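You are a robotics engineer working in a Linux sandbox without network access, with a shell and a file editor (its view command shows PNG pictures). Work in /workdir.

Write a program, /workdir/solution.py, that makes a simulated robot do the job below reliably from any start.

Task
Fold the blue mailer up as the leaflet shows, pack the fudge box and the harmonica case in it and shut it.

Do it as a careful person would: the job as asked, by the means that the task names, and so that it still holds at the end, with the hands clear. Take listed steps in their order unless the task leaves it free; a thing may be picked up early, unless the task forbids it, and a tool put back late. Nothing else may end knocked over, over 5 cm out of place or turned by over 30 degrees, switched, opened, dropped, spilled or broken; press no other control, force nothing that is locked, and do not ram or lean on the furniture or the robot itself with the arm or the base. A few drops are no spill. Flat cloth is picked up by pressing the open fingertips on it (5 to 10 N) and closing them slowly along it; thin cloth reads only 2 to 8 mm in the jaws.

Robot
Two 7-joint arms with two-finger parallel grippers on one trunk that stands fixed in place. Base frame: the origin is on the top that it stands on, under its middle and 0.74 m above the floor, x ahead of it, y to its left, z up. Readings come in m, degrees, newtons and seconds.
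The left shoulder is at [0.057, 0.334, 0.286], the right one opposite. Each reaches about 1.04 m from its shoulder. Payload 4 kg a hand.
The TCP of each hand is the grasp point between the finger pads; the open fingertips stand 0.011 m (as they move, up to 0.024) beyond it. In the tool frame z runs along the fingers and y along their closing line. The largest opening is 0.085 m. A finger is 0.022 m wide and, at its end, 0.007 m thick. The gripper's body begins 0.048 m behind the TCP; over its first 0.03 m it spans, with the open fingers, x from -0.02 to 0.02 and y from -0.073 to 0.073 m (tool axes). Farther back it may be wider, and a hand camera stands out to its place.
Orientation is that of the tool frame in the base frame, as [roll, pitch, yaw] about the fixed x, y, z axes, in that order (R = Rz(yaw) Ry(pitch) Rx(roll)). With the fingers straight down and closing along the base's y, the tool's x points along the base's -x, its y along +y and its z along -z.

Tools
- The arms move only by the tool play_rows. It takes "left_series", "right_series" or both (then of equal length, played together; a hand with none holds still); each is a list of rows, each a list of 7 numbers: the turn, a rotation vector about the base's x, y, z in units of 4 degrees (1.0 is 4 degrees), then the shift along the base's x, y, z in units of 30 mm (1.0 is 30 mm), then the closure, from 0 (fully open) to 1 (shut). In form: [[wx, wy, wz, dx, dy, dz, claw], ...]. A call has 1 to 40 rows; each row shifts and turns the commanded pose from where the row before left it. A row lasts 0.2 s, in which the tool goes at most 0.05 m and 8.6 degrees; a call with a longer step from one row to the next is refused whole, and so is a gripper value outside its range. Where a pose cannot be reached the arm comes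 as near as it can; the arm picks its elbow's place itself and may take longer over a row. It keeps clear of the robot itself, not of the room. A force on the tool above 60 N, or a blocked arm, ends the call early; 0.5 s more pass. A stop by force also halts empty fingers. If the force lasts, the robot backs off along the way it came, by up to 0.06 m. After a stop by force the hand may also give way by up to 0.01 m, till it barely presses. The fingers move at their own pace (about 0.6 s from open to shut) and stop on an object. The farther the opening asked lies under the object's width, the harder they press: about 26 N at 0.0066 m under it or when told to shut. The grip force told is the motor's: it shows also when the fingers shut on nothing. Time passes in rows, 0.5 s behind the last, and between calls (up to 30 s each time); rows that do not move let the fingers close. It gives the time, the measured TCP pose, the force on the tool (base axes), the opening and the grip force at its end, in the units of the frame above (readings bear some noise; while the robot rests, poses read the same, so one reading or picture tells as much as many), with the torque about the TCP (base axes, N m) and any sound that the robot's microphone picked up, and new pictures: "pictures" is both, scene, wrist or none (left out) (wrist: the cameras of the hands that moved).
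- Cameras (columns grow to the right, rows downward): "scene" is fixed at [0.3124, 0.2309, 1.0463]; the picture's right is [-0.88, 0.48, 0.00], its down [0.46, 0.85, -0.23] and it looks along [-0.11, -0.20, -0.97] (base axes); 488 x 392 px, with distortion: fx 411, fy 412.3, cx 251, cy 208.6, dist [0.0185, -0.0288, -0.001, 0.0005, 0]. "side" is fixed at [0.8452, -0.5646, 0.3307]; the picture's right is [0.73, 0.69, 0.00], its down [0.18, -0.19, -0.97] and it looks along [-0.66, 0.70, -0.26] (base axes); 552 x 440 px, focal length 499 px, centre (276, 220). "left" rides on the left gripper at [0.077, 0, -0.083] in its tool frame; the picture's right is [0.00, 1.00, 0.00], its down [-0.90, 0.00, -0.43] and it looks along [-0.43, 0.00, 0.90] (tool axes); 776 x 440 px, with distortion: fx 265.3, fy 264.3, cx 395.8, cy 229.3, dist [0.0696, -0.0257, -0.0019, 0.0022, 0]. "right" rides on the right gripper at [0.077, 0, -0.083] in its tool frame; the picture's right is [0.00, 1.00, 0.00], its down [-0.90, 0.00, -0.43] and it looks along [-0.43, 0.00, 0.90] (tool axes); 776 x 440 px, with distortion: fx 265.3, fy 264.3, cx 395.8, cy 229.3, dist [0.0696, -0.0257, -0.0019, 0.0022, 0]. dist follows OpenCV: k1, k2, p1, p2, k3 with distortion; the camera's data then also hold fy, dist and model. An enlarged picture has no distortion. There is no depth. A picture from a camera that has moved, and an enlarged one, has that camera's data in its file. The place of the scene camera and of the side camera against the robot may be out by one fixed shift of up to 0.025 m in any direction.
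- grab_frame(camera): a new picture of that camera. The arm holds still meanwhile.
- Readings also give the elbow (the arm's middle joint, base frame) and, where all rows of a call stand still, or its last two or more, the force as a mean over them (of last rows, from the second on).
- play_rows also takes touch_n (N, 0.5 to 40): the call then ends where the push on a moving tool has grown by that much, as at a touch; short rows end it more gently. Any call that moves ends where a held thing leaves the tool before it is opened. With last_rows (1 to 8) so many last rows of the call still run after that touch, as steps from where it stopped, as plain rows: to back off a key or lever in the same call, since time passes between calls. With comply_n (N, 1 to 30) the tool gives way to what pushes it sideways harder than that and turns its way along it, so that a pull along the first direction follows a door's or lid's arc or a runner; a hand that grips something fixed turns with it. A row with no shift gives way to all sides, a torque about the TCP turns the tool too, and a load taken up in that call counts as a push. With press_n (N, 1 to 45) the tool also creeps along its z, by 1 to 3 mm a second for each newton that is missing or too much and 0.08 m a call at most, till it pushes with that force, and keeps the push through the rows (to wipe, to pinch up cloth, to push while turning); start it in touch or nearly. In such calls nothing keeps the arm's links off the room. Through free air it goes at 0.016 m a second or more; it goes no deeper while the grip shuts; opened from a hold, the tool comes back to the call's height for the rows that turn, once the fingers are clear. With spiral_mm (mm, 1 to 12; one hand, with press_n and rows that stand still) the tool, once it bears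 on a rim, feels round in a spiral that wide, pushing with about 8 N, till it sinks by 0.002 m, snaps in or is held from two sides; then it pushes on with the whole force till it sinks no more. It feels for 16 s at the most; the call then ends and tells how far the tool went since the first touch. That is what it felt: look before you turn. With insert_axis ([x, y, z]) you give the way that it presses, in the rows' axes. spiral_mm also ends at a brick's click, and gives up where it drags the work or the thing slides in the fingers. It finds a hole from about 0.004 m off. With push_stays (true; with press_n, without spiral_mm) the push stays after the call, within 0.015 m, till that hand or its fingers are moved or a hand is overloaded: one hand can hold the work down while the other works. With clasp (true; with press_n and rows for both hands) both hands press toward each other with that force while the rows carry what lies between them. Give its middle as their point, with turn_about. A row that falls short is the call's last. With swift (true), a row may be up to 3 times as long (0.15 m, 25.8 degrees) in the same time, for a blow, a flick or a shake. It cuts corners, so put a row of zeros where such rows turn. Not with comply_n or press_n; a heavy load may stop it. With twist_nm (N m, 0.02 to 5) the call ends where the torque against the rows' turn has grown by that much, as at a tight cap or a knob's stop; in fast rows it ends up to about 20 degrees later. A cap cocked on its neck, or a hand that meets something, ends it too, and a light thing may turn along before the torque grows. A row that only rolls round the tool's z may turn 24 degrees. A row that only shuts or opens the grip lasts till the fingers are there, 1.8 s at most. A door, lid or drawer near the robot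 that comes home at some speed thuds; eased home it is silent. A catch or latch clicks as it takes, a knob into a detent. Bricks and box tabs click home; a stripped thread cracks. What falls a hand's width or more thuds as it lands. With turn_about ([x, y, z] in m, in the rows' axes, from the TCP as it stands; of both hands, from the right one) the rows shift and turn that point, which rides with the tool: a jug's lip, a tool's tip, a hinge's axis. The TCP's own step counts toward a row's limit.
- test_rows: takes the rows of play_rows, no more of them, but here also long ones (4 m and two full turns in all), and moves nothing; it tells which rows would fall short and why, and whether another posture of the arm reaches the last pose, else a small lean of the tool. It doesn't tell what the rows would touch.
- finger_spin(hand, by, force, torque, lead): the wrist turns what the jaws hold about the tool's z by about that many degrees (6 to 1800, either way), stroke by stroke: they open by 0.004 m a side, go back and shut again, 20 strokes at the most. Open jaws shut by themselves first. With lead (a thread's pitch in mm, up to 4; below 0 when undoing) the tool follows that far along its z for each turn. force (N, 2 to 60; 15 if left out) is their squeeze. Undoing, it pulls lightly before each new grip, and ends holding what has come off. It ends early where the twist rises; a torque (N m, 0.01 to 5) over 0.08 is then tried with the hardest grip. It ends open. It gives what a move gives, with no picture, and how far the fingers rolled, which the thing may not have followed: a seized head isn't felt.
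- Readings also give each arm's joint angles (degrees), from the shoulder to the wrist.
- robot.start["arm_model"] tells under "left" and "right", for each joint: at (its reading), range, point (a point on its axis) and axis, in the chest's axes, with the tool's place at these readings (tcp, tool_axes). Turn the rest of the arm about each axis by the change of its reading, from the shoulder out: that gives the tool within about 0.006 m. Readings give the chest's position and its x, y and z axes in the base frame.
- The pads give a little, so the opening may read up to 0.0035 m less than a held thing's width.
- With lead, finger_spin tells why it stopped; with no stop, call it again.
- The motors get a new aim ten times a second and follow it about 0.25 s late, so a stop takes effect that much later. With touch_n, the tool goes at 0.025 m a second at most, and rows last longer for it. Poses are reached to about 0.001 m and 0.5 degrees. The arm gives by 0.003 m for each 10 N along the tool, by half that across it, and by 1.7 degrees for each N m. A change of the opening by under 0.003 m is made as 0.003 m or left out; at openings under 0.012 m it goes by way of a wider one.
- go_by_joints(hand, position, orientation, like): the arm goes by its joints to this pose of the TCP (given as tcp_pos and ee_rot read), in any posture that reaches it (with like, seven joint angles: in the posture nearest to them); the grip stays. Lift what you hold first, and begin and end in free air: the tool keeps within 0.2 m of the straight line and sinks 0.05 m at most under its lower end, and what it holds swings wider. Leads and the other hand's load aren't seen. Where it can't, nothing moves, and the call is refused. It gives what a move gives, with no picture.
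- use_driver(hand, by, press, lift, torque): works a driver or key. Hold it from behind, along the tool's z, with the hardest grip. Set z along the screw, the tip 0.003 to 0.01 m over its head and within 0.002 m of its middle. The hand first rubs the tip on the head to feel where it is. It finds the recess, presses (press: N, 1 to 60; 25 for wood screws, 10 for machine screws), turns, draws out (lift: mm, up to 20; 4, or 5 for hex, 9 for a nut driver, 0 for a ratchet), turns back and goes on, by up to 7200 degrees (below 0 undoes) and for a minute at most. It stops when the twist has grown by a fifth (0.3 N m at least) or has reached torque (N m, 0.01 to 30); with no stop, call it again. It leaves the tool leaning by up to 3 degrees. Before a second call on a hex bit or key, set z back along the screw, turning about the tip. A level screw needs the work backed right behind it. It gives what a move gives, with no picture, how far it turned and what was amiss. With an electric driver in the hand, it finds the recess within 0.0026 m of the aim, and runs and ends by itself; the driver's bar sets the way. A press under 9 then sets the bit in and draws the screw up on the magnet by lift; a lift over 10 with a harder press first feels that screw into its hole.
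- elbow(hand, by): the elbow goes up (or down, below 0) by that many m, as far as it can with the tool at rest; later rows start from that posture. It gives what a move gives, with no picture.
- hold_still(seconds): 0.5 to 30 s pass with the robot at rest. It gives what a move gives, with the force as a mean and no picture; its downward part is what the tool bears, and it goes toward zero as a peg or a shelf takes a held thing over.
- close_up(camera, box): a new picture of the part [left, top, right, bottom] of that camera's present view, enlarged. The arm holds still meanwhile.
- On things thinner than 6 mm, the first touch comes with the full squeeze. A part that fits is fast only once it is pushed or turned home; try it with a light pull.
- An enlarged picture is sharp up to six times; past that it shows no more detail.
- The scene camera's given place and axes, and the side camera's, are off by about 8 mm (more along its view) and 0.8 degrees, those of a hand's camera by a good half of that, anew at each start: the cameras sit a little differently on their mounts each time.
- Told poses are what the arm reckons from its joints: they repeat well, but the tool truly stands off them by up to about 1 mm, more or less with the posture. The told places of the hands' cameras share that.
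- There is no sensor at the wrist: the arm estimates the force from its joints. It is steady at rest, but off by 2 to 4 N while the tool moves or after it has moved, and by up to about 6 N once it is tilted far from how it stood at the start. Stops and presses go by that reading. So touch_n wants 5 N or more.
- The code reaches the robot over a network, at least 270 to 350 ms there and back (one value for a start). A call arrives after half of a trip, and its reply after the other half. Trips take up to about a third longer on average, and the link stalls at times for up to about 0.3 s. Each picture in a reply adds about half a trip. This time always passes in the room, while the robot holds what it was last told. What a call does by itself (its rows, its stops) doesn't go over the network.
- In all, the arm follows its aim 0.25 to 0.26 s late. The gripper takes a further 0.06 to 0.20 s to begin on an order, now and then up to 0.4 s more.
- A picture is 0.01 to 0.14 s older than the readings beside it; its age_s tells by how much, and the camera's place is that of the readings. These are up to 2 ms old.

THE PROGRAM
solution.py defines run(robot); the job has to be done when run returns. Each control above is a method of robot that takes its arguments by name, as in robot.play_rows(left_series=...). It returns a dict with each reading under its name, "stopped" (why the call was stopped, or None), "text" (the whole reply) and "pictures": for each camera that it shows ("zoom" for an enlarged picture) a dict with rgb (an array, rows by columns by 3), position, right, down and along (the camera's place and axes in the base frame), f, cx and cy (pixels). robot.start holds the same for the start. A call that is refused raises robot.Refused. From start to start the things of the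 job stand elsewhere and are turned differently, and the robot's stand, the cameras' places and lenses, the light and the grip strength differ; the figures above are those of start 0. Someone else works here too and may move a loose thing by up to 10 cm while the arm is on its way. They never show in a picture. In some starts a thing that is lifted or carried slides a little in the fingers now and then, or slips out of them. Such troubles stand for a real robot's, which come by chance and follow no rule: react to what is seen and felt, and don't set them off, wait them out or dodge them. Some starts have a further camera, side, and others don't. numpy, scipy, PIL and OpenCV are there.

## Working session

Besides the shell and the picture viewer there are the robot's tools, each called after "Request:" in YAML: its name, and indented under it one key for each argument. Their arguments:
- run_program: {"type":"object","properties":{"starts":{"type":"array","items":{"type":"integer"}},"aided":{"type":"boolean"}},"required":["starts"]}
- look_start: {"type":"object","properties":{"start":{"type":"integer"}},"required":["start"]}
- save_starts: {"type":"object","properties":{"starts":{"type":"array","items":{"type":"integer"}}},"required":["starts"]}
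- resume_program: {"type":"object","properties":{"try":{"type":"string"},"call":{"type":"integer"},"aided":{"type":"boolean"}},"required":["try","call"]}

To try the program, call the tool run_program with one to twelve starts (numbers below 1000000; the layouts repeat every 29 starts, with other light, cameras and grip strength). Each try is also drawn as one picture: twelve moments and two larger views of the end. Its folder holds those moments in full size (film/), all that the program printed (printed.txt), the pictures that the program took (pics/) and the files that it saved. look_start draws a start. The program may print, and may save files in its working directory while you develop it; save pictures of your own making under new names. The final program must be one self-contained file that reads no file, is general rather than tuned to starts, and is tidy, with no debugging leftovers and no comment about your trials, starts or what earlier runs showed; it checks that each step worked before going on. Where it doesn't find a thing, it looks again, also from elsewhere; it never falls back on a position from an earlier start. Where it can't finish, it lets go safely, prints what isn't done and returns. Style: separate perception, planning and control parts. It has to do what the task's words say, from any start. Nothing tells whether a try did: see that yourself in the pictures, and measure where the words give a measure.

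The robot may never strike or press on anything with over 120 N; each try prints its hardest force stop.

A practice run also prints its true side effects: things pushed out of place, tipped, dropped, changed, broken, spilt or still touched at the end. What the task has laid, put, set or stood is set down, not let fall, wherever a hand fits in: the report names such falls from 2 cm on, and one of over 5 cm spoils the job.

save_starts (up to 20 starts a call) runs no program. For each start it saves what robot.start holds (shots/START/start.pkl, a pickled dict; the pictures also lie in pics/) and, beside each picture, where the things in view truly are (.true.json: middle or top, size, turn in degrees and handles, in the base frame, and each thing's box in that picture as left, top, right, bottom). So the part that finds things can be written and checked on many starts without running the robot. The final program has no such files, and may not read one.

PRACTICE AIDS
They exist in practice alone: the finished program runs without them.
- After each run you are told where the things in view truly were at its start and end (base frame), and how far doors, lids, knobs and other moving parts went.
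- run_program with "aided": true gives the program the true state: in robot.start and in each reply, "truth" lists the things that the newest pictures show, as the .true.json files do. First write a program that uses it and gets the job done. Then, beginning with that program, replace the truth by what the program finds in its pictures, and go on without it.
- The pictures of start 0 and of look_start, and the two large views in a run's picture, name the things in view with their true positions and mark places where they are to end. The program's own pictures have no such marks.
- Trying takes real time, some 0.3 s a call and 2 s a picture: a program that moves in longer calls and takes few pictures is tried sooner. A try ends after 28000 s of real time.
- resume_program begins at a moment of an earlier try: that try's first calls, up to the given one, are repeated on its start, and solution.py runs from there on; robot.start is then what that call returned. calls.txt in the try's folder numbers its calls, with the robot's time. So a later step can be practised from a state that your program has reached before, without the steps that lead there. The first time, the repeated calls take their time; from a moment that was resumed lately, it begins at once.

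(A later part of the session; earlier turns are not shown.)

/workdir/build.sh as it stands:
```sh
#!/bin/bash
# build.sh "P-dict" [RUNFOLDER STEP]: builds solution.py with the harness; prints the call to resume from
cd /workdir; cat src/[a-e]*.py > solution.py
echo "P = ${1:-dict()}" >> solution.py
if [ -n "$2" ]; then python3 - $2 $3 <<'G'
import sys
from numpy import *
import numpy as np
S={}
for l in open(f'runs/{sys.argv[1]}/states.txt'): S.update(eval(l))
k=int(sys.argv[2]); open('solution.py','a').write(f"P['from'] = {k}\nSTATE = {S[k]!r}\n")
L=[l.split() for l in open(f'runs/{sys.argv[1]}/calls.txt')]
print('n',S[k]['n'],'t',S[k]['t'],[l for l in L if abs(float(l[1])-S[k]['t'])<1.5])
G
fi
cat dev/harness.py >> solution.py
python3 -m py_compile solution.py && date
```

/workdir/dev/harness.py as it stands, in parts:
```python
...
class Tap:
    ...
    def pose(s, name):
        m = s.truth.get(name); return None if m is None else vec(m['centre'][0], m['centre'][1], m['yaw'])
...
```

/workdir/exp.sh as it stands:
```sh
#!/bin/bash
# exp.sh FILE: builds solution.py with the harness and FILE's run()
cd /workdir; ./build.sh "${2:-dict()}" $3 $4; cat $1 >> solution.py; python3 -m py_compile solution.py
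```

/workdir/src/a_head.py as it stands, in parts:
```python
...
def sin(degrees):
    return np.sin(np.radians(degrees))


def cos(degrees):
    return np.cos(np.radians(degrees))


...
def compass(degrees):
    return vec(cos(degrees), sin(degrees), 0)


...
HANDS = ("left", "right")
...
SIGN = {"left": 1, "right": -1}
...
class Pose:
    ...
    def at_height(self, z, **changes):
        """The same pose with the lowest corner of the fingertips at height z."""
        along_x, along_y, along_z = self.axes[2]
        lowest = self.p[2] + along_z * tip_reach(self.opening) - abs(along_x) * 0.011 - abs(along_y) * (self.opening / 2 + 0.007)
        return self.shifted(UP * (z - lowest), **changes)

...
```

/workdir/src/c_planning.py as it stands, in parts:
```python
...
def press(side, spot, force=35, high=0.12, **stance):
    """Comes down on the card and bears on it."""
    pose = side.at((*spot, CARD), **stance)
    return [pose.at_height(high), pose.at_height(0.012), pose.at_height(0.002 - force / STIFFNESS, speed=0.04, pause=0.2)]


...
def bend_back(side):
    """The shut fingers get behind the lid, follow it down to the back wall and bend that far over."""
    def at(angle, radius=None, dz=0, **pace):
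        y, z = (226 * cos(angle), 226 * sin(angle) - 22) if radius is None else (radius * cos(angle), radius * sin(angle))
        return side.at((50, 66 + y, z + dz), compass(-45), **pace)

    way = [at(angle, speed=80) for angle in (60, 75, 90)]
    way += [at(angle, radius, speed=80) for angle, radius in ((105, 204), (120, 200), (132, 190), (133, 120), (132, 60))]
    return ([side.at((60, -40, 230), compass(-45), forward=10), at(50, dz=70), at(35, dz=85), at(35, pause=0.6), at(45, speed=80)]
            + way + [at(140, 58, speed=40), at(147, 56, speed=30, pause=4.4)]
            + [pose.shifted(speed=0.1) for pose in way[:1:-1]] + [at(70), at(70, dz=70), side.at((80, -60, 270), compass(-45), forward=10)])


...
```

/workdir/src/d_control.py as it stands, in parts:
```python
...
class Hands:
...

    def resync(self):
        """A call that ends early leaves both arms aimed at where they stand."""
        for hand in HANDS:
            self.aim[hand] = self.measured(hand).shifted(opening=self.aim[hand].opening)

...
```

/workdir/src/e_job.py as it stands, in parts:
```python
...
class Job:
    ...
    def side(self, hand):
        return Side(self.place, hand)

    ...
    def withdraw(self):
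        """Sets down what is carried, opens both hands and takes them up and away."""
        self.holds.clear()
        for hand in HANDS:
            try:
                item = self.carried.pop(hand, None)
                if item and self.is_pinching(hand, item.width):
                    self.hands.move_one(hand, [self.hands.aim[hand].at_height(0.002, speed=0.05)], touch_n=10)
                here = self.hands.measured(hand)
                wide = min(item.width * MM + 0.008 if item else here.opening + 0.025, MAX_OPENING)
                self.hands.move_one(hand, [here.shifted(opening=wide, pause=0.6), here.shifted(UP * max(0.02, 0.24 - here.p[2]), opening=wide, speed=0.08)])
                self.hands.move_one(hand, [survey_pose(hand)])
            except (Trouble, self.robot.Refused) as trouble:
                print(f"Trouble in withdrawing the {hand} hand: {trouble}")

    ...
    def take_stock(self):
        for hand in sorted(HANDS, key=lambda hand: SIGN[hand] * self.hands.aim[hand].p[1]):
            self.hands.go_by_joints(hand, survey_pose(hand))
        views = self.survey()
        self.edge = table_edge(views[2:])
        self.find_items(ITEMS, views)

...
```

```bash
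cd /workdir; cat runs/063_start0/log.txt
```

```text
-45 0 0 x30: 39b..- | x18: 51b..- | x5: 63b..- | x-17: 66b..-
-45 0 5 x30: 30b..135j | x18: 42b..135j | x5: 54b..141j | x-17: 54b..-
-45 6 0 x30: -..- | x18: 39b..- | x5: 51b..- | x-17: 66b..-
-45 6 5 x30: -..129j | x18: 30b..129j | x5: 42b..132j | x-17: 54b..135j
-45 12 0 x30: -..- | x18: -..- | x5: 39b..- | x-17: 63b..-
-20 0 0 x30: -..- | x18: 54b..- | x5: 60b..- | x-17: 69b..-
-20 0 5 x30: -..129j | x18: 42b..135j | x5: 51b..141j | x-17: 60b..-
-20 6 0 x30: -..- | x18: -..- | x5: 54b..- | x-17: 66b..-
-20 6 5 x30: -..129j | x18: -..126j | x5: 45b..129j | x-17: 54b..132j
-20 12 0 x30: -..- | x18: -..- | x5: 21b..- | x-17: 60b..-
-70 0 0 x30: 42b..- | x18: 48b..- | x5: 54b..- | x-17: 81b..81b
-70 0 5 x30: 33b..135j | x18: 39b..135j | x5: 51b..141j | x-17: 75b..-
-70 6 0 x30: -..- | x18: 42b..- | x5: 54b..- | x-17: 72b..-
-70 6 5 x30: -..129j | x18: 30b..129j | x5: 48b..132j | x-17: 66b..135j
-70 12 0 x30: -..- | x18: -..- | x5: 51b..- | x-17: 69b..-
```

```bash
cd /workdir; python3 - <<'G'
import re
def sub(f, a, b, n=1):
    s = open(f).read(); assert s.count(a) >= 1, (f, a); open(f, 'w').write(s.replace(a, b) if n == 0 else s.replace(a, b, n))
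sub('src/c_planning.py', '''    """The shut fingers get behind the lid, follow it down to the back wall and bend that far over."""
    def at(angle, radius=None, dz=0, **pace):
        y, z = (226 * cos(angle), 226 * sin(angle) - 22) if radius is None else (radius * cos(angle), radius * sin(angle))
        return side.at((50, 66 + y, z + dz), compass(-45), **pace)
''', '''    """The shut fingers get behind the lid, leaning away from the post, follow it down to the back wall and bend that far over."""
    def at(angle, radius=None, dz=0, **pace):
        y, z = (226 * cos(angle), 226 * sin(angle) - 22) if radius is None else (radius * cos(angle), radius * sin(angle))
        lean = np.clip((90 - angle) / 45, 0, 1)
        return side.at((50 + 4 * lean, 66 + y, z + dz), compass(-45), 5 * lean, 8 * lean, **pace)
''')
sub('src/c_planning.py', "pose.at_height(0.012), pose.at_height(0.002 - force", "pose.at_height(0.012, pause=0.2), pose.at_height(0.002 - force")
sub('src/d_control.py', '''    def resync(self):''', '''    def crossed_first(self):
        """Both hands, beginning with the one that is farther over on the other's side."""
        return sorted(HANDS, key=lambda hand: SIGN[hand] * self.aim[hand].p[1])

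    def resync(self):''')
sub('src/e_job.py', "for hand in sorted(HANDS, key=lambda hand: SIGN[hand] * self.hands.aim[hand].p[1]):", "for hand in self.hands.crossed_first():")
sub('src/e_job.py', '''        self.holds.clear()
        for hand in HANDS:''', '''        self.holds.clear()
        for hand in self.hands.crossed_first():''')
G
grep -n "press(" src/c_planning.py; ./exp.sh dev/margins.py "dict(only=['back'])"
```

```text
147:def press(side, spot, force=35, high=0.12, **stance):
154:    path = press(side, spot, **stance)
174:    return Hold(way + press(side, (95, 24), high=0.02, **stance), way[::-1] + [waiting(side)])
224:        poses = [press(Side(place + part * stroke, hand), spot, force=14, high=0.06, forward=10) for part in np.linspace(-0.25, 0.75, 5)]
264:    return Hold([side.at((65, 108, 40), **stance)] + press(side, (65, 108), force=30, high=0.03, **stance),
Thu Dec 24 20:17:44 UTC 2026
```

Request:
run_program:
  starts: [0]
  aided: true

```text
start 0: the program ran to its end; ended at 24 s after 13 calls; force stops 0; side effects: none; picture: runs/064_start0/film.png
truly, at the start (base frame, m): blue mailer middle [0.236, 0.01, 0.002], turned 57.0 degrees; fudge box middle [0.219, -0.31, 0.011], turned -24.0 degrees; blue mailer inside top [0.232, 0.012, 0.003], turned 57.0 degrees; harmonica case middle [0.257, 0.391, 0.011], turned -53.0 degrees; blue mailer front wall middle [0.308, -0.037, 0.002], turned to 0.0 degrees (shut 90.0, open 0.0); blue mailer left front ear middle [0.248, -0.128, 0.002], turned to -0.0 degrees (shut 90.0, open 0.0); blue mailer right front ear middle [0.366, 0.054, 0.002], turned to -0.0 degrees (shut 90.0, open 0.0); blue mailer right inner wall middle [0.341, 0.171, 0.002], turned to 0.0 degrees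 (shut 90.0, open 0.0); blue mailer left outer wall middle [0.17, -0.092, 0.002], turned to -0.0 degrees (shut 90.0, open 0.0); blue mailer left wall top middle [0.15, -0.122, 0.002], turned to 0.0 degrees (shut 90.0, open 0.0); blue mailer right wall top middle [0.321, 0.141, 0.002], turned to 0.0 degrees (shut 90.0, open 0.0); blue mailer left inner wall middle [0.131, -0.151, 0.002], turned to 0.0 degrees (shut 90.0, open 0.0); blue mailer right outer wall middle [0.302, 0.111, 0.002], turned to -0.0 degrees (shut 90.0, open 0.0); blue mailer back wall middle [0.163, 0.057, 0.002], turned to -0.0 degrees (shut 90.0, open 0.0); blue mailer left back ear middle [0.105, -0.035, 0.002], turned to 0.0 degrees (shut 90.0, open 0.0); blue mailer right back ear middle [0.224, 0.147, 0.002], turned to 0.0 degrees (shut 90.0, open 0.0)
truly, at the end (base frame, m): blue mailer middle [0.236, 0.01, 0.002], turned 57.0 degrees; fudge box middle [0.219, -0.31, 0.011], turned -24.0 degrees; blue mailer inside top [0.232, 0.012, 0.003], turned 57.0 degrees; harmonica case middle [0.257, 0.391, 0.011], turned -53.0 degrees; blue mailer left front ear middle [0.248, -0.128, 0.002], turned to -0.0 degrees (shut 90.0, open 0.0); blue mailer right outer wall middle [0.302, 0.111, 0.002], turned to -0.0 degrees (shut 90.0, open 0.0); blue mailer right wall top middle [0.321, 0.141, 0.002], turned to 0.0 degrees (shut 90.0, open 0.0); blue mailer right back ear middle [0.224, 0.147, 0.002], turned to 0.0 degrees (shut 90.0, open 0.0); blue mailer right inner wall middle [0.341, 0.171, 0.002], turned to 0.0 degrees (shut 90.0, open 0.0); blue mailer front wall middle [0.308, -0.037, 0.002], turned to 0.0 degrees (shut 90.0, open 0.0); blue mailer left outer wall middle [0.17, -0.092, 0.002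], turned to -0.0 degrees (shut 90.0, open 0.0); blue mailer left wall top middle [0.15, -0.122, 0.002], turned to 0.0 degrees (shut 90.0, open 0.0); blue mailer right front ear middle [0.366, 0.054, 0.002], turned to -0.0 degrees (shut 90.0, open 0.0); blue mailer right lid wing middle [0.147, 0.188, 0.002], turned to 0.0 degrees (shut 90.0, open 0.0); blue mailer back wall middle [0.163, 0.057, 0.002], turned to -0.0 degrees (shut 90.0, open 0.0); blue mailer left inner wall middle [0.131, -0.151, 0.002], turned to 0.0 degrees (shut 90.0, open 0.0)
truly, parts that move: blue mailer front wall turns from 90 (shut) to 0 (open) degrees: 0 at the start, 0 to 0 on the way, 0 at the end; blue mailer left front ear turns from 90 (shut) to 0 (open) degrees: -0 at the start, -0 to -0 on the way, -0 at the end; blue mailer right front ear turns from 90 (shut) to 0 (open) degrees: -0 at the start, -0 to -0 on the way, -0 at the end; blue mailer right inner wall turns from 90 (shut) to 0 (open) degrees: 0 at the start, 0 to 0 on the way, 0 at the end; blue mailer left outer wall turns from 90 (shut) to 0 (open) degrees: -0 at the start, -0 to -0 on the way, -0 at the end; blue mailer left wall top turns from 90 (shut) to 0 (open) degrees: 0 at the start, 0 to 0 on the way, 0 at the end; blue mailer right wall top turns from 90 (shut) to 0 (open) degrees: 0 at the start, 0 to 0 on the way, 0 at the end; blue mailer left inner wall turns from 90 (shut) to 0 (open) degrees: 0 at the start, 0 to 0 on the way, 0 at the end
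```

```bash
cd /workdir; cut -c1-200 runs/064_start0/log.txt | grep -B1 short; ./build.sh "dict(tries=4,live=1,moves=1)"
```

```text
== place (260.0,0.0,95.0)
   back 3 left hand would fall short: row 7 (row 7: the arm would meet the robot's body; short by 0.048 m and 0.0 degrees; another posture of the arm reaches the last pose)
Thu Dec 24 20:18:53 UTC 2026
```

Request:
run_program:
  starts: [90,92,101,66,69,68,111,113,114,115]
  aided: true

```text
start 90: the program ran to its end; ended at 751 s after 220 calls; force stops 0; side effects: none; picture: runs/065_start90/film.png
truly, at the start (base frame, m): blue mailer middle [0.205, -0.025, 0.002], turned 116.0 degrees; fudge box middle [0.17, -0.403, 0.011], turned -115.0 degrees; blue mailer inside top [0.202, -0.027, 0.003], turned 116.0 degrees; harmonica case middle [0.196, 0.25, 0.011], turned -13.0 degrees; folded teal t-shirt middle [0.083, -0.705, 0.031], turned 91.0 degrees; blue mailer front wall middle [0.283, 0.013, 0.002], turned to 0.0 degrees (shut 90.0, open 0.0); peg middle [0.276, -0.82, 0.008], turned 168.0 degrees; peg middle [0.281, -0.75, 0.008], turned -175.0 degrees; blue mailer left front ear middle [0.329, -0.086, 0.002], turned to -0.0 degrees (shut 90.0, open 0.0); folded blue t-shirt middle [0.08, -0.709, 0.01], turned 89.0 degrees; peg middle [0.276, -0.69, 0.008], turned 178.0 degrees; blue mailer right front ear middle [0.234, 0.11, 0.002], turned to -0.0 degrees (shut 90.0, open 0.0); blue mailer left outer wall middle [0.258, -0.134, 0.002], turned to -0.0 degrees (shut 90.0, open 0.0); blue mailer left wall top middle [0.274, -0.166, 0.002], turned to 0.0 degrees (shut 90.0, open 0.0); blue mailer left inner wall middle [0.289, -0.198, 0.002], turned to 0.0 degrees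 (shut 90.0, open 0.0); blue mailer right outer wall middle [0.152, 0.084, 0.002], turned to -0.0 degrees (shut 90.0, open 0.0)
truly, at the end (base frame, m): blue mailer middle [0.269, 0.003, 0.002], turned 89.0 degrees; fudge box middle [0.273, 0.005, 0.014], turned 90.0 degrees; blue mailer inside top [0.265, 0.003, 0.003], turned 89.0 degrees; harmonica case middle [0.268, 0.004, 0.035], turned -91.0 degrees; blue mailer left wall top middle [0.268, -0.082, 0.067], turned to 89.2 degrees (shut 90.0, open 0.0); blue mailer right wall top middle [0.27, 0.088, 0.067], turned to 90.3 degrees (shut 90.0, open 0.0); blue mailer left front ear middle [0.299, -0.082, 0.033], turned to 89.5 degrees (shut 90.0, open 0.0); blue mailer right front ear middle [0.3, 0.088, 0.033], turned to 89.5 degrees (shut 90.0, open 0.0); blue mailer left outer wall middle [0.268, -0.085, 0.034], turned to 89.6 degrees (shut 90.0, open 0.0); blue mailer left lid wing middle [0.267, -0.07, 0.041], turned to 99.9 degrees (shut 90.0, open 0.0); blue mailer left inner wall middle [0.268, -0.078, 0.035], turned to 90.2 degrees (shut 90.0, open 0.0); blue mailer right outer wall middle [0.27, 0.092, 0.034], turned to 89.6 degrees (shut 90.0, open 0.0); blue mailer right lid wing middle [0.268, 0.076, 0.041], turned to 99.9 degrees (shut 90.0, open 0.0); blue mailer right inner wall middle [0.27, 0.085, 0.035], turned to 89.1 degrees (shut 90.0, open 0.0); blue mailer left back ear middle [0.239, -0.082, 0.032], turned to 89.5 degrees (shut 90.0, open 0.0); blue mailer right back ear middle [0.24, 0.089, 0.032], turned to 89.5 degrees (shut 90.0, open 0.0)
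truly, parts that move: blue mailer front wall turns from 90 (shut) to 0 (open) degrees: 0 at the start, -7.3 to 144 on the way, 89.3 at the end; blue mailer left front ear turns from 90 (shut) to 0 (open) degrees: -0 at the start, -19.2 to 120.7 on the way, 89.5 at the end; blue mailer right front ear turns from 90 (shut) to 0 (open) degrees: -0 at the start, -19.2 to 121.3 on the way, 89.5 at the end; blue mailer left outer wall turns from 90 (shut) to 0 (open) degrees: -0 at the start, -1.7 to 90.4 on the way, 89.6 at the end; blue mailer left wall top turns from 90 (shut) to 0 (open) degrees: 0 at the start, -0.5 to 92.5 on the way, 89.2 at the end; blue mailer left inner wall turns from 90 (shut) to 0 (open) degrees: 0 at the start, 0 to 139.4 on the way, 90.2 at the end; blue mailer right outer wall turns from 90 (shut) to 0 (open) degrees: -0 at the start, -0.1 to 90.4 on the way, 89.6 at the end; blue mailer right wall top turns from 90 (shut) to 0 (open) degrees: 0 at the start, 0 to 93.3 on the way, 90.3 at the end

start 92: the program ran to its end; ended at 711 s after 207 calls; force stops 0; side effects: none; picture: runs/065_start92/film.png
truly, at the start (base frame, m): blue mailer middle [0.211, -0.019, 0.002], turned 114.0 degrees; fudge box middle [0.257, -0.307, 0.011], turned 29.0 degrees; blue mailer inside top [0.208, -0.02, 0.003], turned 114.0 degrees; harmonica case middle [0.288, 0.268, 0.011], turned 4.0 degrees; blue mailer front wall middle [0.29, 0.016, 0.002], turned to 0.0 degrees (shut 90.0, open 0.0); blue mailer right front ear middle [0.245, 0.115, 0.002], turned to -0.0 degrees (shut 90.0, open 0.0); blue mailer left inner wall middle [0.289, -0.194, 0.002], turned to 0.0 degrees (shut 90.0, open 0.0); blue mailer left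 front ear middle [0.333, -0.084, 0.002], turned to -0.0 degrees (shut 90.0, open 0.0); blue mailer left wall top middle [0.275, -0.162, 0.002], turned to 0.0 degrees (shut 90.0, open 0.0); blue mailer left outer wall middle [0.26, -0.129, 0.002], turned to -0.0 degrees (shut 90.0, open 0.0); blue mailer right outer wall middle [0.162, 0.092, 0.002], turned to -0.0 degrees (shut 90.0, open 0.0); blue mailer right wall top middle [0.148, 0.125, 0.002], turned to 0.0 degrees (shut 90.0, open 0.0); blue mailer right inner wall middle [0.134, 0.157, 0.002], turned to 0.0 degrees (shut 90.0, open 0.0); blue mailer left back ear middle [0.177, -0.153, 0.002], turned to 0.0 degrees (shut 90.0, open 0.0); blue mailer back wall middle [0.132, -0.054, 0.002], turned to -0.0 degrees (shut 90.0, open 0.0)
truly, at the end (base frame, m): blue mailer middle [0.27, 0.003, 0.002], turned 91.0 degrees; fudge box middle [0.274, 0.002, 0.014], turned 90.0 degrees; blue mailer inside top [0.266, 0.003, 0.003], turned 91.0 degrees; harmonica case middle [0.27, 0.005, 0.035], turned -89.0 degrees; blue mailer left wall top middle [0.271, -0.082, 0.067], turned to 86.6 degrees (shut 90.0, open 0.0); blue mailer right wall top middle [0.269, 0.088, 0.066], turned to 91.7 degrees (shut 90.0, open 0.0); blue mailer left front ear middle [0.302, -0.082, 0.033], turned to 89.5 degrees (shut 90.0, open 0.0); blue mailer right front ear middle [0.299, 0.088, 0.033], turned to 89.5 degrees (shut 90.0, open 0.0); blue mailer left outer wall middle [0.271, -0.086, 0.034], turned to 89.6 degrees (shut 90.0, open 0.0); blue mailer left lid wing middle [0.27, -0.07, 0.042], turned to 99.8 degrees (shut 90.0, open 0.0); blue mailer left inner wall middle [0.271, -0.079, 0.035], turned to 92.7 degrees (shut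 90.0, open 0.0); blue mailer right outer wall middle [0.269, 0.091, 0.034], turned to 89.6 degrees (shut 90.0, open 0.0); blue mailer right lid wing middle [0.268, 0.076, 0.041], turned to 99.8 degrees (shut 90.0, open 0.0); blue mailer right inner wall middle [0.269, 0.084, 0.034], turned to 87.7 degrees (shut 90.0, open 0.0); blue mailer left back ear middle [0.242, -0.083, 0.032], turned to 89.5 degrees (shut 90.0, open 0.0); blue mailer right back ear middle [0.239, 0.087, 0.032], turned to 89.5 degrees (shut 90.0, open 0.0)
truly, parts that move: blue mailer front wall turns from 90 (shut) to 0 (open) degrees: 0 at the start, -7.2 to 143.5 on the way, 89.2 at the end; blue mailer right front ear turns from 90 (shut) to 0 (open) degrees: -0 at the start, -17.3 to 123.5 on the way, 89.5 at the end; blue mailer left inner wall turns from 90 (shut) to 0 (open) degrees: 0 at the start, 0 to 139.1 on the way, 92.7 at the end; blue mailer left front ear turns from 90 (shut) to 0 (open) degrees: -0 at the start, -17.3 to 120.6 on the way, 89.5 at the end; blue mailer left wall top turns from 90 (shut) to 0 (open) degrees: 0 at the start, -0.4 to 89.9 on the way, 86.6 at the end; blue mailer left outer wall turns from 90 (shut) to 0 (open) degrees: -0 at the start, -0.4 to 90.4 on the way, 89.6 at the end; blue mailer right outer wall turns from 90 (shut) to 0 (open) degrees: -0 at the start, -0.1 to 90.4 on the way, 89.6 at the end; blue mailer right wall top turns from 90 (shut) to 0 (open) degrees: 0 at the start, 0 to 94.8 on the way, 91.7 at the end

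start 101: the program ran to its end; ended at 752 s after 230 calls; force stops 0; side effects: none; picture: runs/065_start101/film.png
truly, at the start (base frame, m): blue mailer middle [0.26, -0.041, 0.002], turned 75.0 degrees; fudge box middle [0.268, -0.342, 0.011], turned -63.0 degrees; blue mailer inside top [0.256, -0.04, 0.003], turned 75.0 degrees; harmonica case middle [0.229, 0.325, 0.011], turned 113.0 degrees; blue mailer right front ear middle [0.371, 0.042, 0.002], turned to -0.0 degrees (shut 90.0, open 0.0); blue mailer right inner wall middle [0.31, 0.145, 0.002], turned to 0.0 degrees (shut 90.0, open 0.0); blue mailer right wall top middle [0.301, 0.111, 0.002], turned to 0.0 degrees (shut 90.0, open 0.0); blue mailer right outer wall middle [0.292, 0.076, 0.002], turned to -0.0 degrees (shut 90.0, open 0.0); blue mailer left front ear middle [0.314, -0.168, 0.002], turned to -0.0 degrees (shut 90.0, open 0.0); blue mailer front wall middle [0.343, -0.063, 0.002], turned to 0.0 degrees (shut 90.0, open 0.0); blue mailer right back ear middle [0.206, 0.086, 0.002], turned to 0.0 degrees (shut 90.0, open 0.0); blue mailer left inner wall middle [0.211, -0.226, 0.002], turned to 0.0 degrees (shut 90.0, open 0.0); blue mailer left wall top middle [0.22, -0.192, 0.002], turned to 0.0 degrees (shut 90.0, open 0.0); blue mailer left outer wall middle [0.229, -0.158, 0.002], turned to -0.0 degrees (shut 90.0, open 0.0); blue mailer back wall middle [0.176, -0.018, 0.002], turned to -0.0 degrees (shut 90.0, open 0.0)
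truly, at the end (base frame, m): blue mailer middle [0.266, 0.007, 0.002], turned 90.0 degrees; fudge box middle [0.27, 0.009, 0.014], turned 90.0 degrees; blue mailer inside top [0.262, 0.007, 0.003], turned 90.0 degrees; harmonica case middle [0.264, 0.005, 0.035], turned 90.0 degrees; blue mailer left wall top middle [0.265, -0.078, 0.067], turned to 90.5 degrees (shut 90.0, open 0.0); blue mailer right wall top middle [0.266, 0.092, 0.066], turned to 91.8 degrees (shut 90.0, open 0.0); blue mailer left front ear middle [0.296, -0.079, 0.033], turned to 89.5 degrees (shut 90.0, open 0.0); blue mailer right front ear middle [0.297, 0.092, 0.033], turned to 89.5 degrees (shut 90.0, open 0.0); blue mailer left outer wall middle [0.265, -0.082, 0.034], turned to 89.6 degrees (shut 90.0, open 0.0); blue mailer right outer wall middle [0.266, 0.095, 0.034], turned to 89.6 degrees (shut 90.0, open 0.0); blue mailer left lid wing middle [0.264, -0.066, 0.041], turned to 99.9 degrees (shut 90.0, open 0.0); blue mailer left inner wall middle [0.265, -0.075, 0.035], turned to 88.9 degrees (shut 90.0, open 0.0); blue mailer right lid wing middle [0.265, 0.08, 0.041], turned to 99.8 degrees (shut 90.0, open 0.0); blue mailer right inner wall middle [0.266, 0.088, 0.034], turned to 87.6 degrees (shut 90.0, open 0.0); blue mailer left back ear middle [0.236, -0.078, 0.032], turned to 89.5 degrees (shut 90.0, open 0.0); blue mailer right back ear middle [0.237, 0.092, 0.032], turned to 89.5 degrees (shut 90.0, open 0.0)
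truly, parts that move: blue mailer right front ear turns from 90 (shut) to 0 (open) degrees: -0 at the start, -16.7 to 120.1 on the way, 89.5 at the end; blue mailer right inner wall turns from 90 (shut) to 0 (open) degrees: 0 at the start, 0 to 138.4 on the way, 87.6 at the end; blue mailer right wall top turns from 90 (shut) to 0 (open) degrees: 0 at the start, 0 to 94.9 on the way, 91.8 at the end; blue mailer right outer wall turns from 90 (shut) to 0 (open) degrees: -0 at the start, -0.1 to 90.5 on the way, 89.6 at the end; blue mailer left front ear turns from 90 (shut) to 0 (open) degrees: -0 at the start, -16.7 to 121.5 on the way, 89.5 at the end; blue mailer front wall turns from 90 (shut) to 0 (open) degrees: 0 at the start, -6.9 to 143 on the way, 89.2 at the end; blue mailer right back ear turns from 90 (shut) to 0 (open) degrees: 0 at the start, -15.2 to 131.1 on the way, 89.5 at the end; blue mailer left inner wall turns from 90 (shut) to 0 (open) degrees: 0 at the start, 0 to 138.8 on the way, 88.9 at the end

start 66: the program ran to its end; ended at 714 s after 213 calls; force stops 0; side effects: none; picture: runs/065_start66/film.png
truly, at the start (base frame, m): blue mailer middle [0.26, 0.055, 0.002], turned 119.0 degrees; fudge box middle [0.211, -0.35, 0.011], turned -89.0 degrees; blue mailer inside top [0.257, 0.053, 0.003], turned 119.0 degrees; harmonica case middle [0.283, 0.412, 0.011], turned 75.0 degrees; blue mailer left wall top middle [0.337, -0.082, 0.002], turned to 0.0 degrees (shut 90.0, open 0.0); blue mailer left outer wall middle [0.319, -0.05, 0.002], turned to -0.0 degrees (shut 90.0, open 0.0); blue mailer left front ear middle [0.388, 0.002, 0.002], turned to -0.0 degrees (shut 90.0, open 0.0); blue mailer left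 inner wall middle [0.354, -0.112, 0.002], turned to 0.0 degrees (shut 90.0, open 0.0); blue mailer left back ear middle [0.239, -0.081, 0.002], turned to 0.0 degrees (shut 90.0, open 0.0); blue mailer front wall middle [0.335, 0.097, 0.002], turned to 0.0 degrees (shut 90.0, open 0.0); blue mailer back wall middle [0.185, 0.013, 0.002], turned to -0.0 degrees (shut 90.0, open 0.0); blue mailer right front ear middle [0.281, 0.192, 0.002], turned to -0.0 degrees (shut 90.0, open 0.0); blue mailer left lid wing middle [0.16, -0.117, 0.002], turned to 0.0 degrees (shut 90.0, open 0.0); blue mailer lid middle [0.111, -0.029, 0.002], turned to -0.0 degrees (shut 90.0, open 0.0); blue mailer right outer wall middle [0.201, 0.161, 0.002], turned to -0.0 degrees (shut 90.0, open 0.0); blue mailer right back ear middle [0.133, 0.108, 0.002], turned to 0.0 degrees (shut 90.0, open 0.0)
truly, at the end (base frame, m): blue mailer middle [0.265, 0.007, 0.002], turned 91.0 degrees; fudge box middle [0.269, 0.008, 0.014], turned 91.0 degrees; blue mailer inside top [0.261, 0.007, 0.003], turned 91.0 degrees; harmonica case middle [0.265, 0.004, 0.035], turned -88.0 degrees; blue mailer left wall top middle [0.267, -0.078, 0.067], turned to 86.1 degrees (shut 90.0, open 0.0); blue mailer right wall top middle [0.263, 0.092, 0.066], turned to 91.8 degrees (shut 90.0, open 0.0); blue mailer left front ear middle [0.298, -0.077, 0.033], turned to 89.5 degrees (shut 90.0, open 0.0); blue mailer right front ear middle [0.294, 0.093, 0.033], turned to 89.5 degrees (shut 90.0, open 0.0); blue mailer left outer wall middle [0.267, -0.081, 0.034], turned to 89.6 degrees (shut 90.0, open 0.0); blue mailer right outer wall middle [0.263, 0.096, 0.034], turned to 89.6 degrees (shut 90.0, open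 0.0); blue mailer left lid wing middle [0.266, -0.066, 0.041], turned to 99.9 degrees (shut 90.0, open 0.0); blue mailer left inner wall middle [0.267, -0.074, 0.035], turned to 93.3 degrees (shut 90.0, open 0.0); blue mailer right lid wing middle [0.262, 0.08, 0.041], turned to 99.8 degrees (shut 90.0, open 0.0); blue mailer right inner wall middle [0.264, 0.088, 0.034], turned to 87.5 degrees (shut 90.0, open 0.0); blue mailer left back ear middle [0.238, -0.079, 0.032], turned to 89.5 degrees (shut 90.0, open 0.0); blue mailer right back ear middle [0.234, 0.092, 0.032], turned to 89.5 degrees (shut 90.0, open 0.0)
truly, parts that move: blue mailer left wall top turns from 90 (shut) to 0 (open) degrees: 0 at the start, -0.4 to 89.4 on the way, 86.1 at the end; blue mailer left outer wall turns from 90 (shut) to 0 (open) degrees: -0 at the start, -0 to 90.4 on the way, 89.6 at the end; blue mailer left front ear turns from 90 (shut) to 0 (open) degrees: -0 at the start, -16.7 to 120.4 on the way, 89.5 at the end; blue mailer left inner wall turns from 90 (shut) to 0 (open) degrees: 0 at the start, 0 to 139.3 on the way, 93.3 at the end; blue mailer left back ear turns from 90 (shut) to 0 (open) degrees: 0 at the start, -15.8 to 132.2 on the way, 89.5 at the end; blue mailer front wall turns from 90 (shut) to 0 (open) degrees: 0 at the start, -6.7 to 143.2 on the way, 89.2 at the end; blue mailer back wall turns from 90 (shut) to 0 (open) degrees: -0 at the start, -0.1 to 143.6 on the way, 91.1 at the end; blue mailer right front ear turns from 90 (shut) to 0 (open) degrees: -0 at the start, -16.7 to 119.3 on the way, 89.5 at the end

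start 69: the program ran to its end; ended at 758 s after 218 calls; force stops 0; side effects: none; picture: runs/065_start69/film.png
truly, at the start (base frame, m): blue mailer middle [0.164, 0.186, 0.002], turned 82.0 degrees; fudge box middle [0.012, -0.136, 0.011], turned 157.0 degrees; blue mailer inside top [0.16, 0.187, 0.003], turned 82.0 degrees; harmonica case middle [0.202, 0.479, 0.011], turned -42.0 degrees; blue mailer left front ear middle [0.233, 0.067, 0.002], turned to -0.0 degrees (shut 90.0, open 0.0); blue mailer front wall middle [0.249, 0.174, 0.002], turned to 0.0 degrees (shut 90.0, open 0.0); blue mailer left outer wall middle [0.147, 0.066, 0.002], turned to -0.0 degrees (shut 90.0, open 0.0); blue mailer left wall top middle [0.143, 0.031, 0.002], turned to 0.0 degrees (shut 90.0, open 0.0); blue mailer left inner wall middle [0.138, -0.004, 0.002], turned to 0.0 degrees (shut 90.0, open 0.0); blue mailer right front ear middle [0.263, 0.282, 0.002], turned to -0.0 degrees (shut 90.0, open 0.0); blue mailer left back ear middle [0.065, 0.09, 0.002], turned to 0.0 degrees (shut 90.0, open 0.0); blue mailer right outer wall middle [0.18, 0.306, 0.002], turned to -0.0 degrees (shut 90.0, open 0.0); blue mailer back wall middle [0.078, 0.198, 0.002], turned to -0.0 degrees (shut 90.0, open 0.0); blue mailer right wall top middle [0.185, 0.342, 0.002], turned to 0.0 degrees (shut 90.0, open 0.0); blue mailer right inner wall middle [0.19, 0.376, 0.002], turned to 0.0 degrees (shut 90.0, open 0.0)
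truly, at the end (base frame, m): blue mailer middle [0.262, 0.007, 0.002], turned 88.0 degrees; fudge box middle [0.266, 0.004, 0.014], turned -92.0 degrees; blue mailer inside top [0.258, 0.007, 0.003], turned 88.0 degrees; harmonica case middle [0.263, 0.007, 0.035], turned -92.0 degrees; blue mailer right wall top middle [0.265, 0.092, 0.066], turned to 91.8 degrees (shut 90.0, open 0.0); blue mailer left wall top middle [0.26, -0.078, 0.067], turned to 86.7 degrees (shut 90.0, open 0.0); blue mailer right front ear middle [0.295, 0.091, 0.033], turned to 89.5 degrees (shut 90.0, open 0.0); blue mailer left front ear middle [0.29, -0.079, 0.033], turned to 89.5 degrees (shut 90.0, open 0.0); blue mailer right outer wall middle [0.265, 0.095, 0.034], turned to 89.6 degrees (shut 90.0, open 0.0); blue mailer left outer wall middle [0.26, -0.082, 0.034], turned to 89.6 degrees (shut 90.0, open 0.0); blue mailer right lid wing middle [0.263, 0.08, 0.041], turned to 99.8 degrees (shut 90.0, open 0.0); blue mailer left lid wing middle [0.259, -0.066, 0.041], turned to 99.9 degrees (shut 90.0, open 0.0); blue mailer right inner wall middle [0.265, 0.088, 0.034], turned to 87.6 degrees (shut 90.0, open 0.0); blue mailer left inner wall middle [0.26, -0.075, 0.035], turned to 92.7 degrees (shut 90.0, open 0.0); blue mailer right back ear middle [0.235, 0.093, 0.032], turned to 89.5 degrees (shut 90.0, open 0.0); blue mailer left back ear middle [0.23, -0.078, 0.032], turned to 89.5 degrees (shut 90.0, open 0.0)
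truly, parts that move: blue mailer left front ear turns from 90 (shut) to 0 (open) degrees: -0 at the start, -14.7 to 119.9 on the way, 89.5 at the end; blue mailer front wall turns from 90 (shut) to 0 (open) degrees: 0 at the start, -6.7 to 142.5 on the way, 89.3 at the end; blue mailer left outer wall turns from 90 (shut) to 0 (open) degrees: -0 at the start, -0 to 90.4 on the way, 89.6 at the end; blue mailer left wall top turns from 90 (shut) to 0 (open) degrees: 0 at the start, -0.4 to 92.6 on the way, 86.7 at the end; blue mailer left inner wall turns from 90 (shut) to 0 (open) degrees: 0 at the start, 0 to 139.2 on the way, 92.7 at the end; blue mailer right front ear turns from 90 (shut) to 0 (open) degrees: -0 at the start, -14.7 to 124.6 on the way, 89.5 at the end; blue mailer left back ear turns from 90 (shut) to 0 (open) degrees: 0 at the start, -15.8 to 130.5 on the way, 89.5 at the end; blue mailer right outer wall turns from 90 (shut) to 0 (open) degrees: -0 at the start, -0.1 to 90.4 on the way, 89.6 at the end

start 68: the program ran to its end; ended at 746 s after 223 calls; force stops 0; side effects: none; picture: runs/065_start68/film.png
truly, at the start (base frame, m): blue mailer middle [0.257, 0.104, 0.002], turned 83.0 degrees; fudge box middle [0.096, -0.209, 0.011], turned 55.0 degrees; blue mailer inside top [0.253, 0.104, 0.003], turned 83.0 degrees; harmonica case middle [0.18, 0.355, 0.011], turned 180.0 degrees; blue mailer left front ear middle [0.328, -0.015, 0.002], turned to -0.0 degrees (shut 90.0, open 0.0); blue mailer front wall middle [0.342, 0.093, 0.002], turned to 0.0 degrees (shut 90.0, open 0.0); blue mailer left outer wall middle [0.242, -0.017, 0.002], turned to -0.0 degrees (shut 90.0, open 0.0); blue mailer left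 wall top middle [0.237, -0.052, 0.002], turned to 0.0 degrees (shut 90.0, open 0.0); blue mailer right front ear middle [0.355, 0.201, 0.002], turned to -0.0 degrees (shut 90.0, open 0.0); blue mailer left inner wall middle [0.233, -0.087, 0.002], turned to 0.0 degrees (shut 90.0, open 0.0); blue mailer right inner wall middle [0.281, 0.294, 0.002], turned to 0.0 degrees (shut 90.0, open 0.0); blue mailer left back ear middle [0.159, 0.006, 0.002], turned to 0.0 degrees (shut 90.0, open 0.0); blue mailer back wall middle [0.171, 0.114, 0.002], turned to -0.0 degrees (shut 90.0, open 0.0); blue mailer right outer wall middle [0.272, 0.224, 0.002], turned to -0.0 degrees (shut 90.0, open 0.0); blue mailer right wall top middle [0.276, 0.259, 0.002], turned to 0.0 degrees (shut 90.0, open 0.0); blue mailer right back ear middle [0.186, 0.222, 0.002], turned to 0.0 degrees (shut 90.0, open 0.0)
truly, at the end (base frame, m): blue mailer middle [0.267, 0.006, 0.002], turned 88.0 degrees; fudge box middle [0.269, 0.007, 0.014], turned 88.0 degrees; blue mailer inside top [0.263, 0.006, 0.003], turned 88.0 degrees; harmonica case middle [0.265, 0.007, 0.035], turned 88.0 degrees; blue mailer left wall top middle [0.265, -0.08, 0.067], turned to 90.7 degrees (shut 90.0, open 0.0); blue mailer right wall top middle [0.269, 0.091, 0.066], turned to 91.6 degrees (shut 90.0, open 0.0); blue mailer left front ear middle [0.295, -0.08, 0.033], turned to 89.5 degrees (shut 90.0, open 0.0); blue mailer right front ear middle [0.3, 0.09, 0.033], turned to 89.5 degrees (shut 90.0, open 0.0); blue mailer left outer wall middle [0.264, -0.083, 0.034], turned to 89.6 degrees (shut 90.0, open 0.0); blue mailer left lid wing middle [0.264, -0.067, 0.041], turned to 99.8 degrees (shut 90.0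, open 0.0); blue mailer left inner wall middle [0.265, -0.076, 0.035], turned to 88.7 degrees (shut 90.0, open 0.0); blue mailer right outer wall middle [0.269, 0.094, 0.034], turned to 89.6 degrees (shut 90.0, open 0.0); blue mailer right lid wing middle [0.268, 0.078, 0.041], turned to 99.8 degrees (shut 90.0, open 0.0); blue mailer right inner wall middle [0.269, 0.087, 0.034], turned to 87.7 degrees (shut 90.0, open 0.0); blue mailer left back ear middle [0.235, -0.079, 0.032], turned to 89.5 degrees (shut 90.0, open 0.0); blue mailer right back ear middle [0.24, 0.091, 0.032], turned to 89.5 degrees (shut 90.0, open 0.0)
truly, parts that move: blue mailer left front ear turns from 90 (shut) to 0 (open) degrees: -0 at the start, -16.5 to 123 on the way, 89.5 at the end; blue mailer front wall turns from 90 (shut) to 0 (open) degrees: 0 at the start, -6.6 to 143.2 on the way, 89.2 at the end; blue mailer left outer wall turns from 90 (shut) to 0 (open) degrees: -0 at the start, -0 to 90.4 on the way, 89.6 at the end; blue mailer left wall top turns from 90 (shut) to 0 (open) degrees: 0 at the start, -0.4 to 94.3 on the way, 90.7 at the end; blue mailer right front ear turns from 90 (shut) to 0 (open) degrees: -0 at the start, -16.5 to 120.2 on the way, 89.5 at the end; blue mailer left inner wall turns from 90 (shut) to 0 (open) degrees: 0 at the start, 0 to 138.6 on the way, 88.7 at the end; blue mailer right inner wall turns from 90 (shut) to 0 (open) degrees: 0 at the start, 0 to 138.8 on the way, 87.7 at the end; blue mailer left back ear turns from 90 (shut) to 0 (open) degrees: 0 at the start, -13.7 to 134.3 on the way, 89.5 at the end

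start 111: the program ran to its end; ended at 723 s after 212 calls; force stops 0; side effects: none; picture: runs/065_start111/film.png
truly, at the start (base frame, m): blue mailer middle [0.218, -0.027, 0.002], turned 125.0 degrees; fudge box middle [0.258, -0.375, 0.011], turned -7.0 degrees; blue mailer inside top [0.215, -0.029, 0.003], turned 125.0 degrees; harmonica case middle [0.317, 0.238, 0.011], turned -92.0 degrees; blue mailer left front ear middle [0.35, -0.068, 0.002], turned to -0.0 degrees (shut 90.0, open 0.0); blue mailer left inner wall middle [0.327, -0.185, 0.002], turned to 0.0 degrees (shut 90.0, open 0.0); blue mailer front wall middle [0.289, 0.022, 0.002], turned to 0.0 degrees (shut 90.0, open 0.0); blue mailer left wall top middle [0.307, -0.156, 0.002], turned to 0.0 degrees (shut 90.0, open 0.0); blue mailer right front ear middle [0.227, 0.111, 0.002], turned to -0.0 degrees (shut 90.0, open 0.0); blue mailer left outer wall middle [0.287, -0.127, 0.002], turned to -0.0 degrees (shut 90.0, open 0.0)
truly, at the end (base frame, m): blue mailer middle [0.269, 0.005, 0.002], turned 88.0 degrees; fudge box middle [0.272, 0.009, 0.014], turned 87.0 degrees; blue mailer inside top [0.265, 0.006, 0.003], turned 88.0 degrees; harmonica case middle [0.267, 0.007, 0.035], turned 88.0 degrees; blue mailer left wall top middle [0.266, -0.08, 0.067], turned to 86.6 degrees (shut 90.0, open 0.0); blue mailer right wall top middle [0.272, 0.091, 0.066], turned to 91.8 degrees (shut 90.0, open 0.0); blue mailer left front ear middle [0.297, -0.081, 0.033], turned to 89.5 degrees (shut 90.0, open 0.0); blue mailer right front ear middle [0.303, 0.089, 0.033], turned to 89.5 degrees (shut 90.0, open 0.0); blue mailer left outer wall middle [0.266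, -0.083, 0.034], turned to 89.6 degrees (shut 90.0, open 0.0); blue mailer left lid wing middle [0.265, -0.067, 0.041], turned to 99.9 degrees (shut 90.0, open 0.0); blue mailer left inner wall middle [0.266, -0.076, 0.035], turned to 92.8 degrees (shut 90.0, open 0.0); blue mailer right outer wall middle [0.272, 0.094, 0.034], turned to 89.6 degrees (shut 90.0, open 0.0); blue mailer right lid wing middle [0.271, 0.078, 0.041], turned to 99.9 degrees (shut 90.0, open 0.0); blue mailer right inner wall middle [0.272, 0.087, 0.034], turned to 87.6 degrees (shut 90.0, open 0.0); blue mailer left back ear middle [0.237, -0.079, 0.032], turned to 89.5 degrees (shut 90.0, open 0.0); blue mailer right back ear middle [0.243, 0.091, 0.032], turned to 89.5 degrees (shut 90.0, open 0.0)
truly, parts that move: blue mailer left front ear turns from 90 (shut) to 0 (open) degrees: -0 at the start, -16.3 to 120.3 on the way, 89.5 at the end; blue mailer left inner wall turns from 90 (shut) to 0 (open) degrees: 0 at the start, 0 to 139.2 on the way, 92.8 at the end; blue mailer front wall turns from 90 (shut) to 0 (open) degrees: 0 at the start, -7.7 to 143.1 on the way, 89.2 at the end; blue mailer left wall top turns from 90 (shut) to 0 (open) degrees: 0 at the start, -0.4 to 90 on the way, 86.6 at the end; blue mailer right front ear turns from 90 (shut) to 0 (open) degrees: -0 at the start, -16.3 to 123.8 on the way, 89.5 at the end; blue mailer left outer wall turns from 90 (shut) to 0 (open) degrees: -0 at the start, -0 to 90.4 on the way, 89.6 at the end; blue mailer right outer wall turns from 90 (shut) to 0 (open) degrees: -0 at the start, -0.2 to 90.5 on the way, 89.6 at the end; blue mailer right wall top turns from 90 (shut) to 0 (open) degrees: 0 at the start, 0 to 94.8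 on the way, 91.8 at the end

start 113: the program ran to its end; ended at 714 s after 206 calls; force stops 0; side effects: none; picture: runs/065_start113/film.png
truly, at the start (base frame, m): blue mailer middle [0.213, -0.065, 0.002], turned 96.0 degrees; fudge box middle [0.195, -0.4, 0.011], turned 70.0 degrees; blue mailer inside top [0.209, -0.066, 0.003], turned 96.0 degrees; harmonica case middle [0.257, 0.363, 0.011], turned -174.0 degrees; blue mailer right front ear middle [0.287, 0.051, 0.002], turned to -0.0 degrees (shut 90.0, open 0.0); blue mailer front wall middle [0.299, -0.057, 0.002], turned to 0.0 degrees (shut 90.0, open 0.0); blue mailer right wall top middle [0.198, 0.091, 0.002], turned to 0.0 degrees (shut 90.0, open 0.0); blue mailer right inner wall middle [0.194, 0.126, 0.002], turned to 0.0 degrees (shut 90.0, open 0.0); blue mailer right outer wall middle [0.201, 0.055, 0.002], turned to -0.0 degrees (shut 90.0, open 0.0); blue mailer left front ear middle [0.309, -0.165, 0.002], turned to -0.0 degrees (shut 90.0, open 0.0); blue mailer left inner wall middle [0.233, -0.257, 0.002], turned to 0.0 degrees (shut 90.0, open 0.0); blue mailer left wall top middle [0.229, -0.222, 0.002], turned to 0.0 degrees (shut 90.0, open 0.0); blue mailer left outer wall middle [0.225, -0.186, 0.002], turned to -0.0 degrees (shut 90.0, open 0.0); blue mailer right back ear middle [0.118, 0.034, 0.002], turned to 0.0 degrees (shut 90.0, open 0.0); blue mailer back wall middle [0.127, -0.074, 0.002], turned to -0.0 degrees (shut 90.0, open 0.0)
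truly, at the end (base frame, m): blue mailer middle [0.27, 0.005, 0.002], turned 88.0 degrees; fudge box middle [0.272, 0.007, 0.014], turned -92.0 degrees; blue mailer inside top [0.266, 0.005, 0.003], turned 88.0 degrees; harmonica case middle [0.269, 0.007, 0.035], turned 87.0 degrees; blue mailer left wall top middle [0.266, -0.08, 0.067], turned to 88.9 degrees (shut 90.0, open 0.0); blue mailer right wall top middle [0.273, 0.09, 0.066], turned to 92.0 degrees (shut 90.0, open 0.0); blue mailer left front ear middle [0.296, -0.081, 0.033], turned to 89.5 degrees (shut 90.0, open 0.0); blue mailer right front ear middle [0.303, 0.089, 0.033], turned to 89.5 degrees (shut 90.0, open 0.0); blue mailer left outer wall middle [0.266, -0.083, 0.034], turned to 89.6 degrees (shut 90.0, open 0.0); blue mailer right outer wall middle [0.273, 0.094, 0.034], turned to 89.6 degrees (shut 90.0, open 0.0); blue mailer left lid wing middle [0.265, -0.068, 0.041], turned to 100.0 degrees (shut 90.0, open 0.0); blue mailer left inner wall middle [0.266, -0.076, 0.035], turned to 90.5 degrees (shut 90.0, open 0.0); blue mailer right lid wing middle [0.271, 0.078, 0.041], turned to 100.0 degrees (shut 90.0, open 0.0); blue mailer right inner wall middle [0.273, 0.086, 0.034], turned to 87.4 degrees (shut 90.0, open 0.0); blue mailer left back ear middle [0.237, -0.079, 0.032], turned to 89.5 degrees (shut 90.0, open 0.0); blue mailer right back ear middle [0.244, 0.091, 0.032], turned to 89.5 degrees (shut 90.0, open 0.0)
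truly, parts that move: blue mailer right front ear turns from 90 (shut) to 0 (open) degrees: -0 at the start, -15.9 to 116.6 on the way, 89.5 at the end; blue mailer front wall turns from 90 (shut) to 0 (open) degrees: 0 at the start, -7 to 142.9 on the way, 89.3 at the end; blue mailer right wall top turns from 90 (shut) to 0 (open) degrees: 0 at the start, 0 to 94.8 on the way, 92 at the end; blue mailer right inner wall turns from 90 (shut) to 0 (open) degrees: 0 at the start, 0 to 139.4 on the way, 87.4 at the end; blue mailer right outer wall turns from 90 (shut) to 0 (open) degrees: -0 at the start, -0.1 to 90.4 on the way, 89.6 at the end; blue mailer left front ear turns from 90 (shut) to 0 (open) degrees: -0 at the start, -15.9 to 121.3 on the way, 89.5 at the end; blue mailer left inner wall turns from 90 (shut) to 0 (open) degrees: 0 at the start, 0 to 125.2 on the way, 90.5 at the end; blue mailer left wall top turns from 90 (shut) to 0 (open) degrees: 0 at the start, -0.5 to 92.3 on the way, 88.9 at the end

start 114: the program ran to its end; ended at 774 s after 235 calls; force stops 0; side effects: none; picture: runs/065_start114/film.png
truly, at the start (base frame, m): blue mailer middle [0.239, 0.013, 0.002], turned 127.0 degrees; fudge box middle [0.271, -0.32, 0.011], turned 84.0 degrees; blue mailer inside top [0.235, 0.01, 0.003], turned 127.0 degrees; harmonica case middle [0.278, 0.397, 0.011], turned 91.0 degrees; blue mailer left inner wall middle [0.356, -0.14, 0.002], turned to 0.0 degrees (shut 90.0, open 0.0); blue mailer left front ear middle [0.372, -0.022, 0.002], turned to -0.0 degrees (shut 90.0, open 0.0); blue mailer left wall top middle [0.334, -0.112, 0.002], turned to 0.0 degrees (shut 90.0, open 0.0); blue mailer left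 outer wall middle [0.312, -0.083, 0.002], turned to -0.0 degrees (shut 90.0, open 0.0); blue mailer left back ear middle [0.237, -0.126, 0.002], turned to 0.0 degrees (shut 90.0, open 0.0); blue mailer front wall middle [0.307, 0.065, 0.002], turned to 0.0 degrees (shut 90.0, open 0.0); blue mailer right front ear middle [0.24, 0.151, 0.002], turned to -0.0 degrees (shut 90.0, open 0.0); blue mailer back wall middle [0.17, -0.04, 0.002], turned to -0.0 degrees (shut 90.0, open 0.0); blue mailer left lid wing middle [0.164, -0.172, 0.002], turned to 0.0 degrees (shut 90.0, open 0.0); blue mailer lid middle [0.103, -0.092, 0.002], turned to -0.0 degrees (shut 90.0, open 0.0); blue mailer right outer wall middle [0.165, 0.109, 0.002], turned to -0.0 degrees (shut 90.0, open 0.0); blue mailer right wall top middle [0.143, 0.137, 0.002], turned to 0.0 degrees (shut 90.0, open 0.0)
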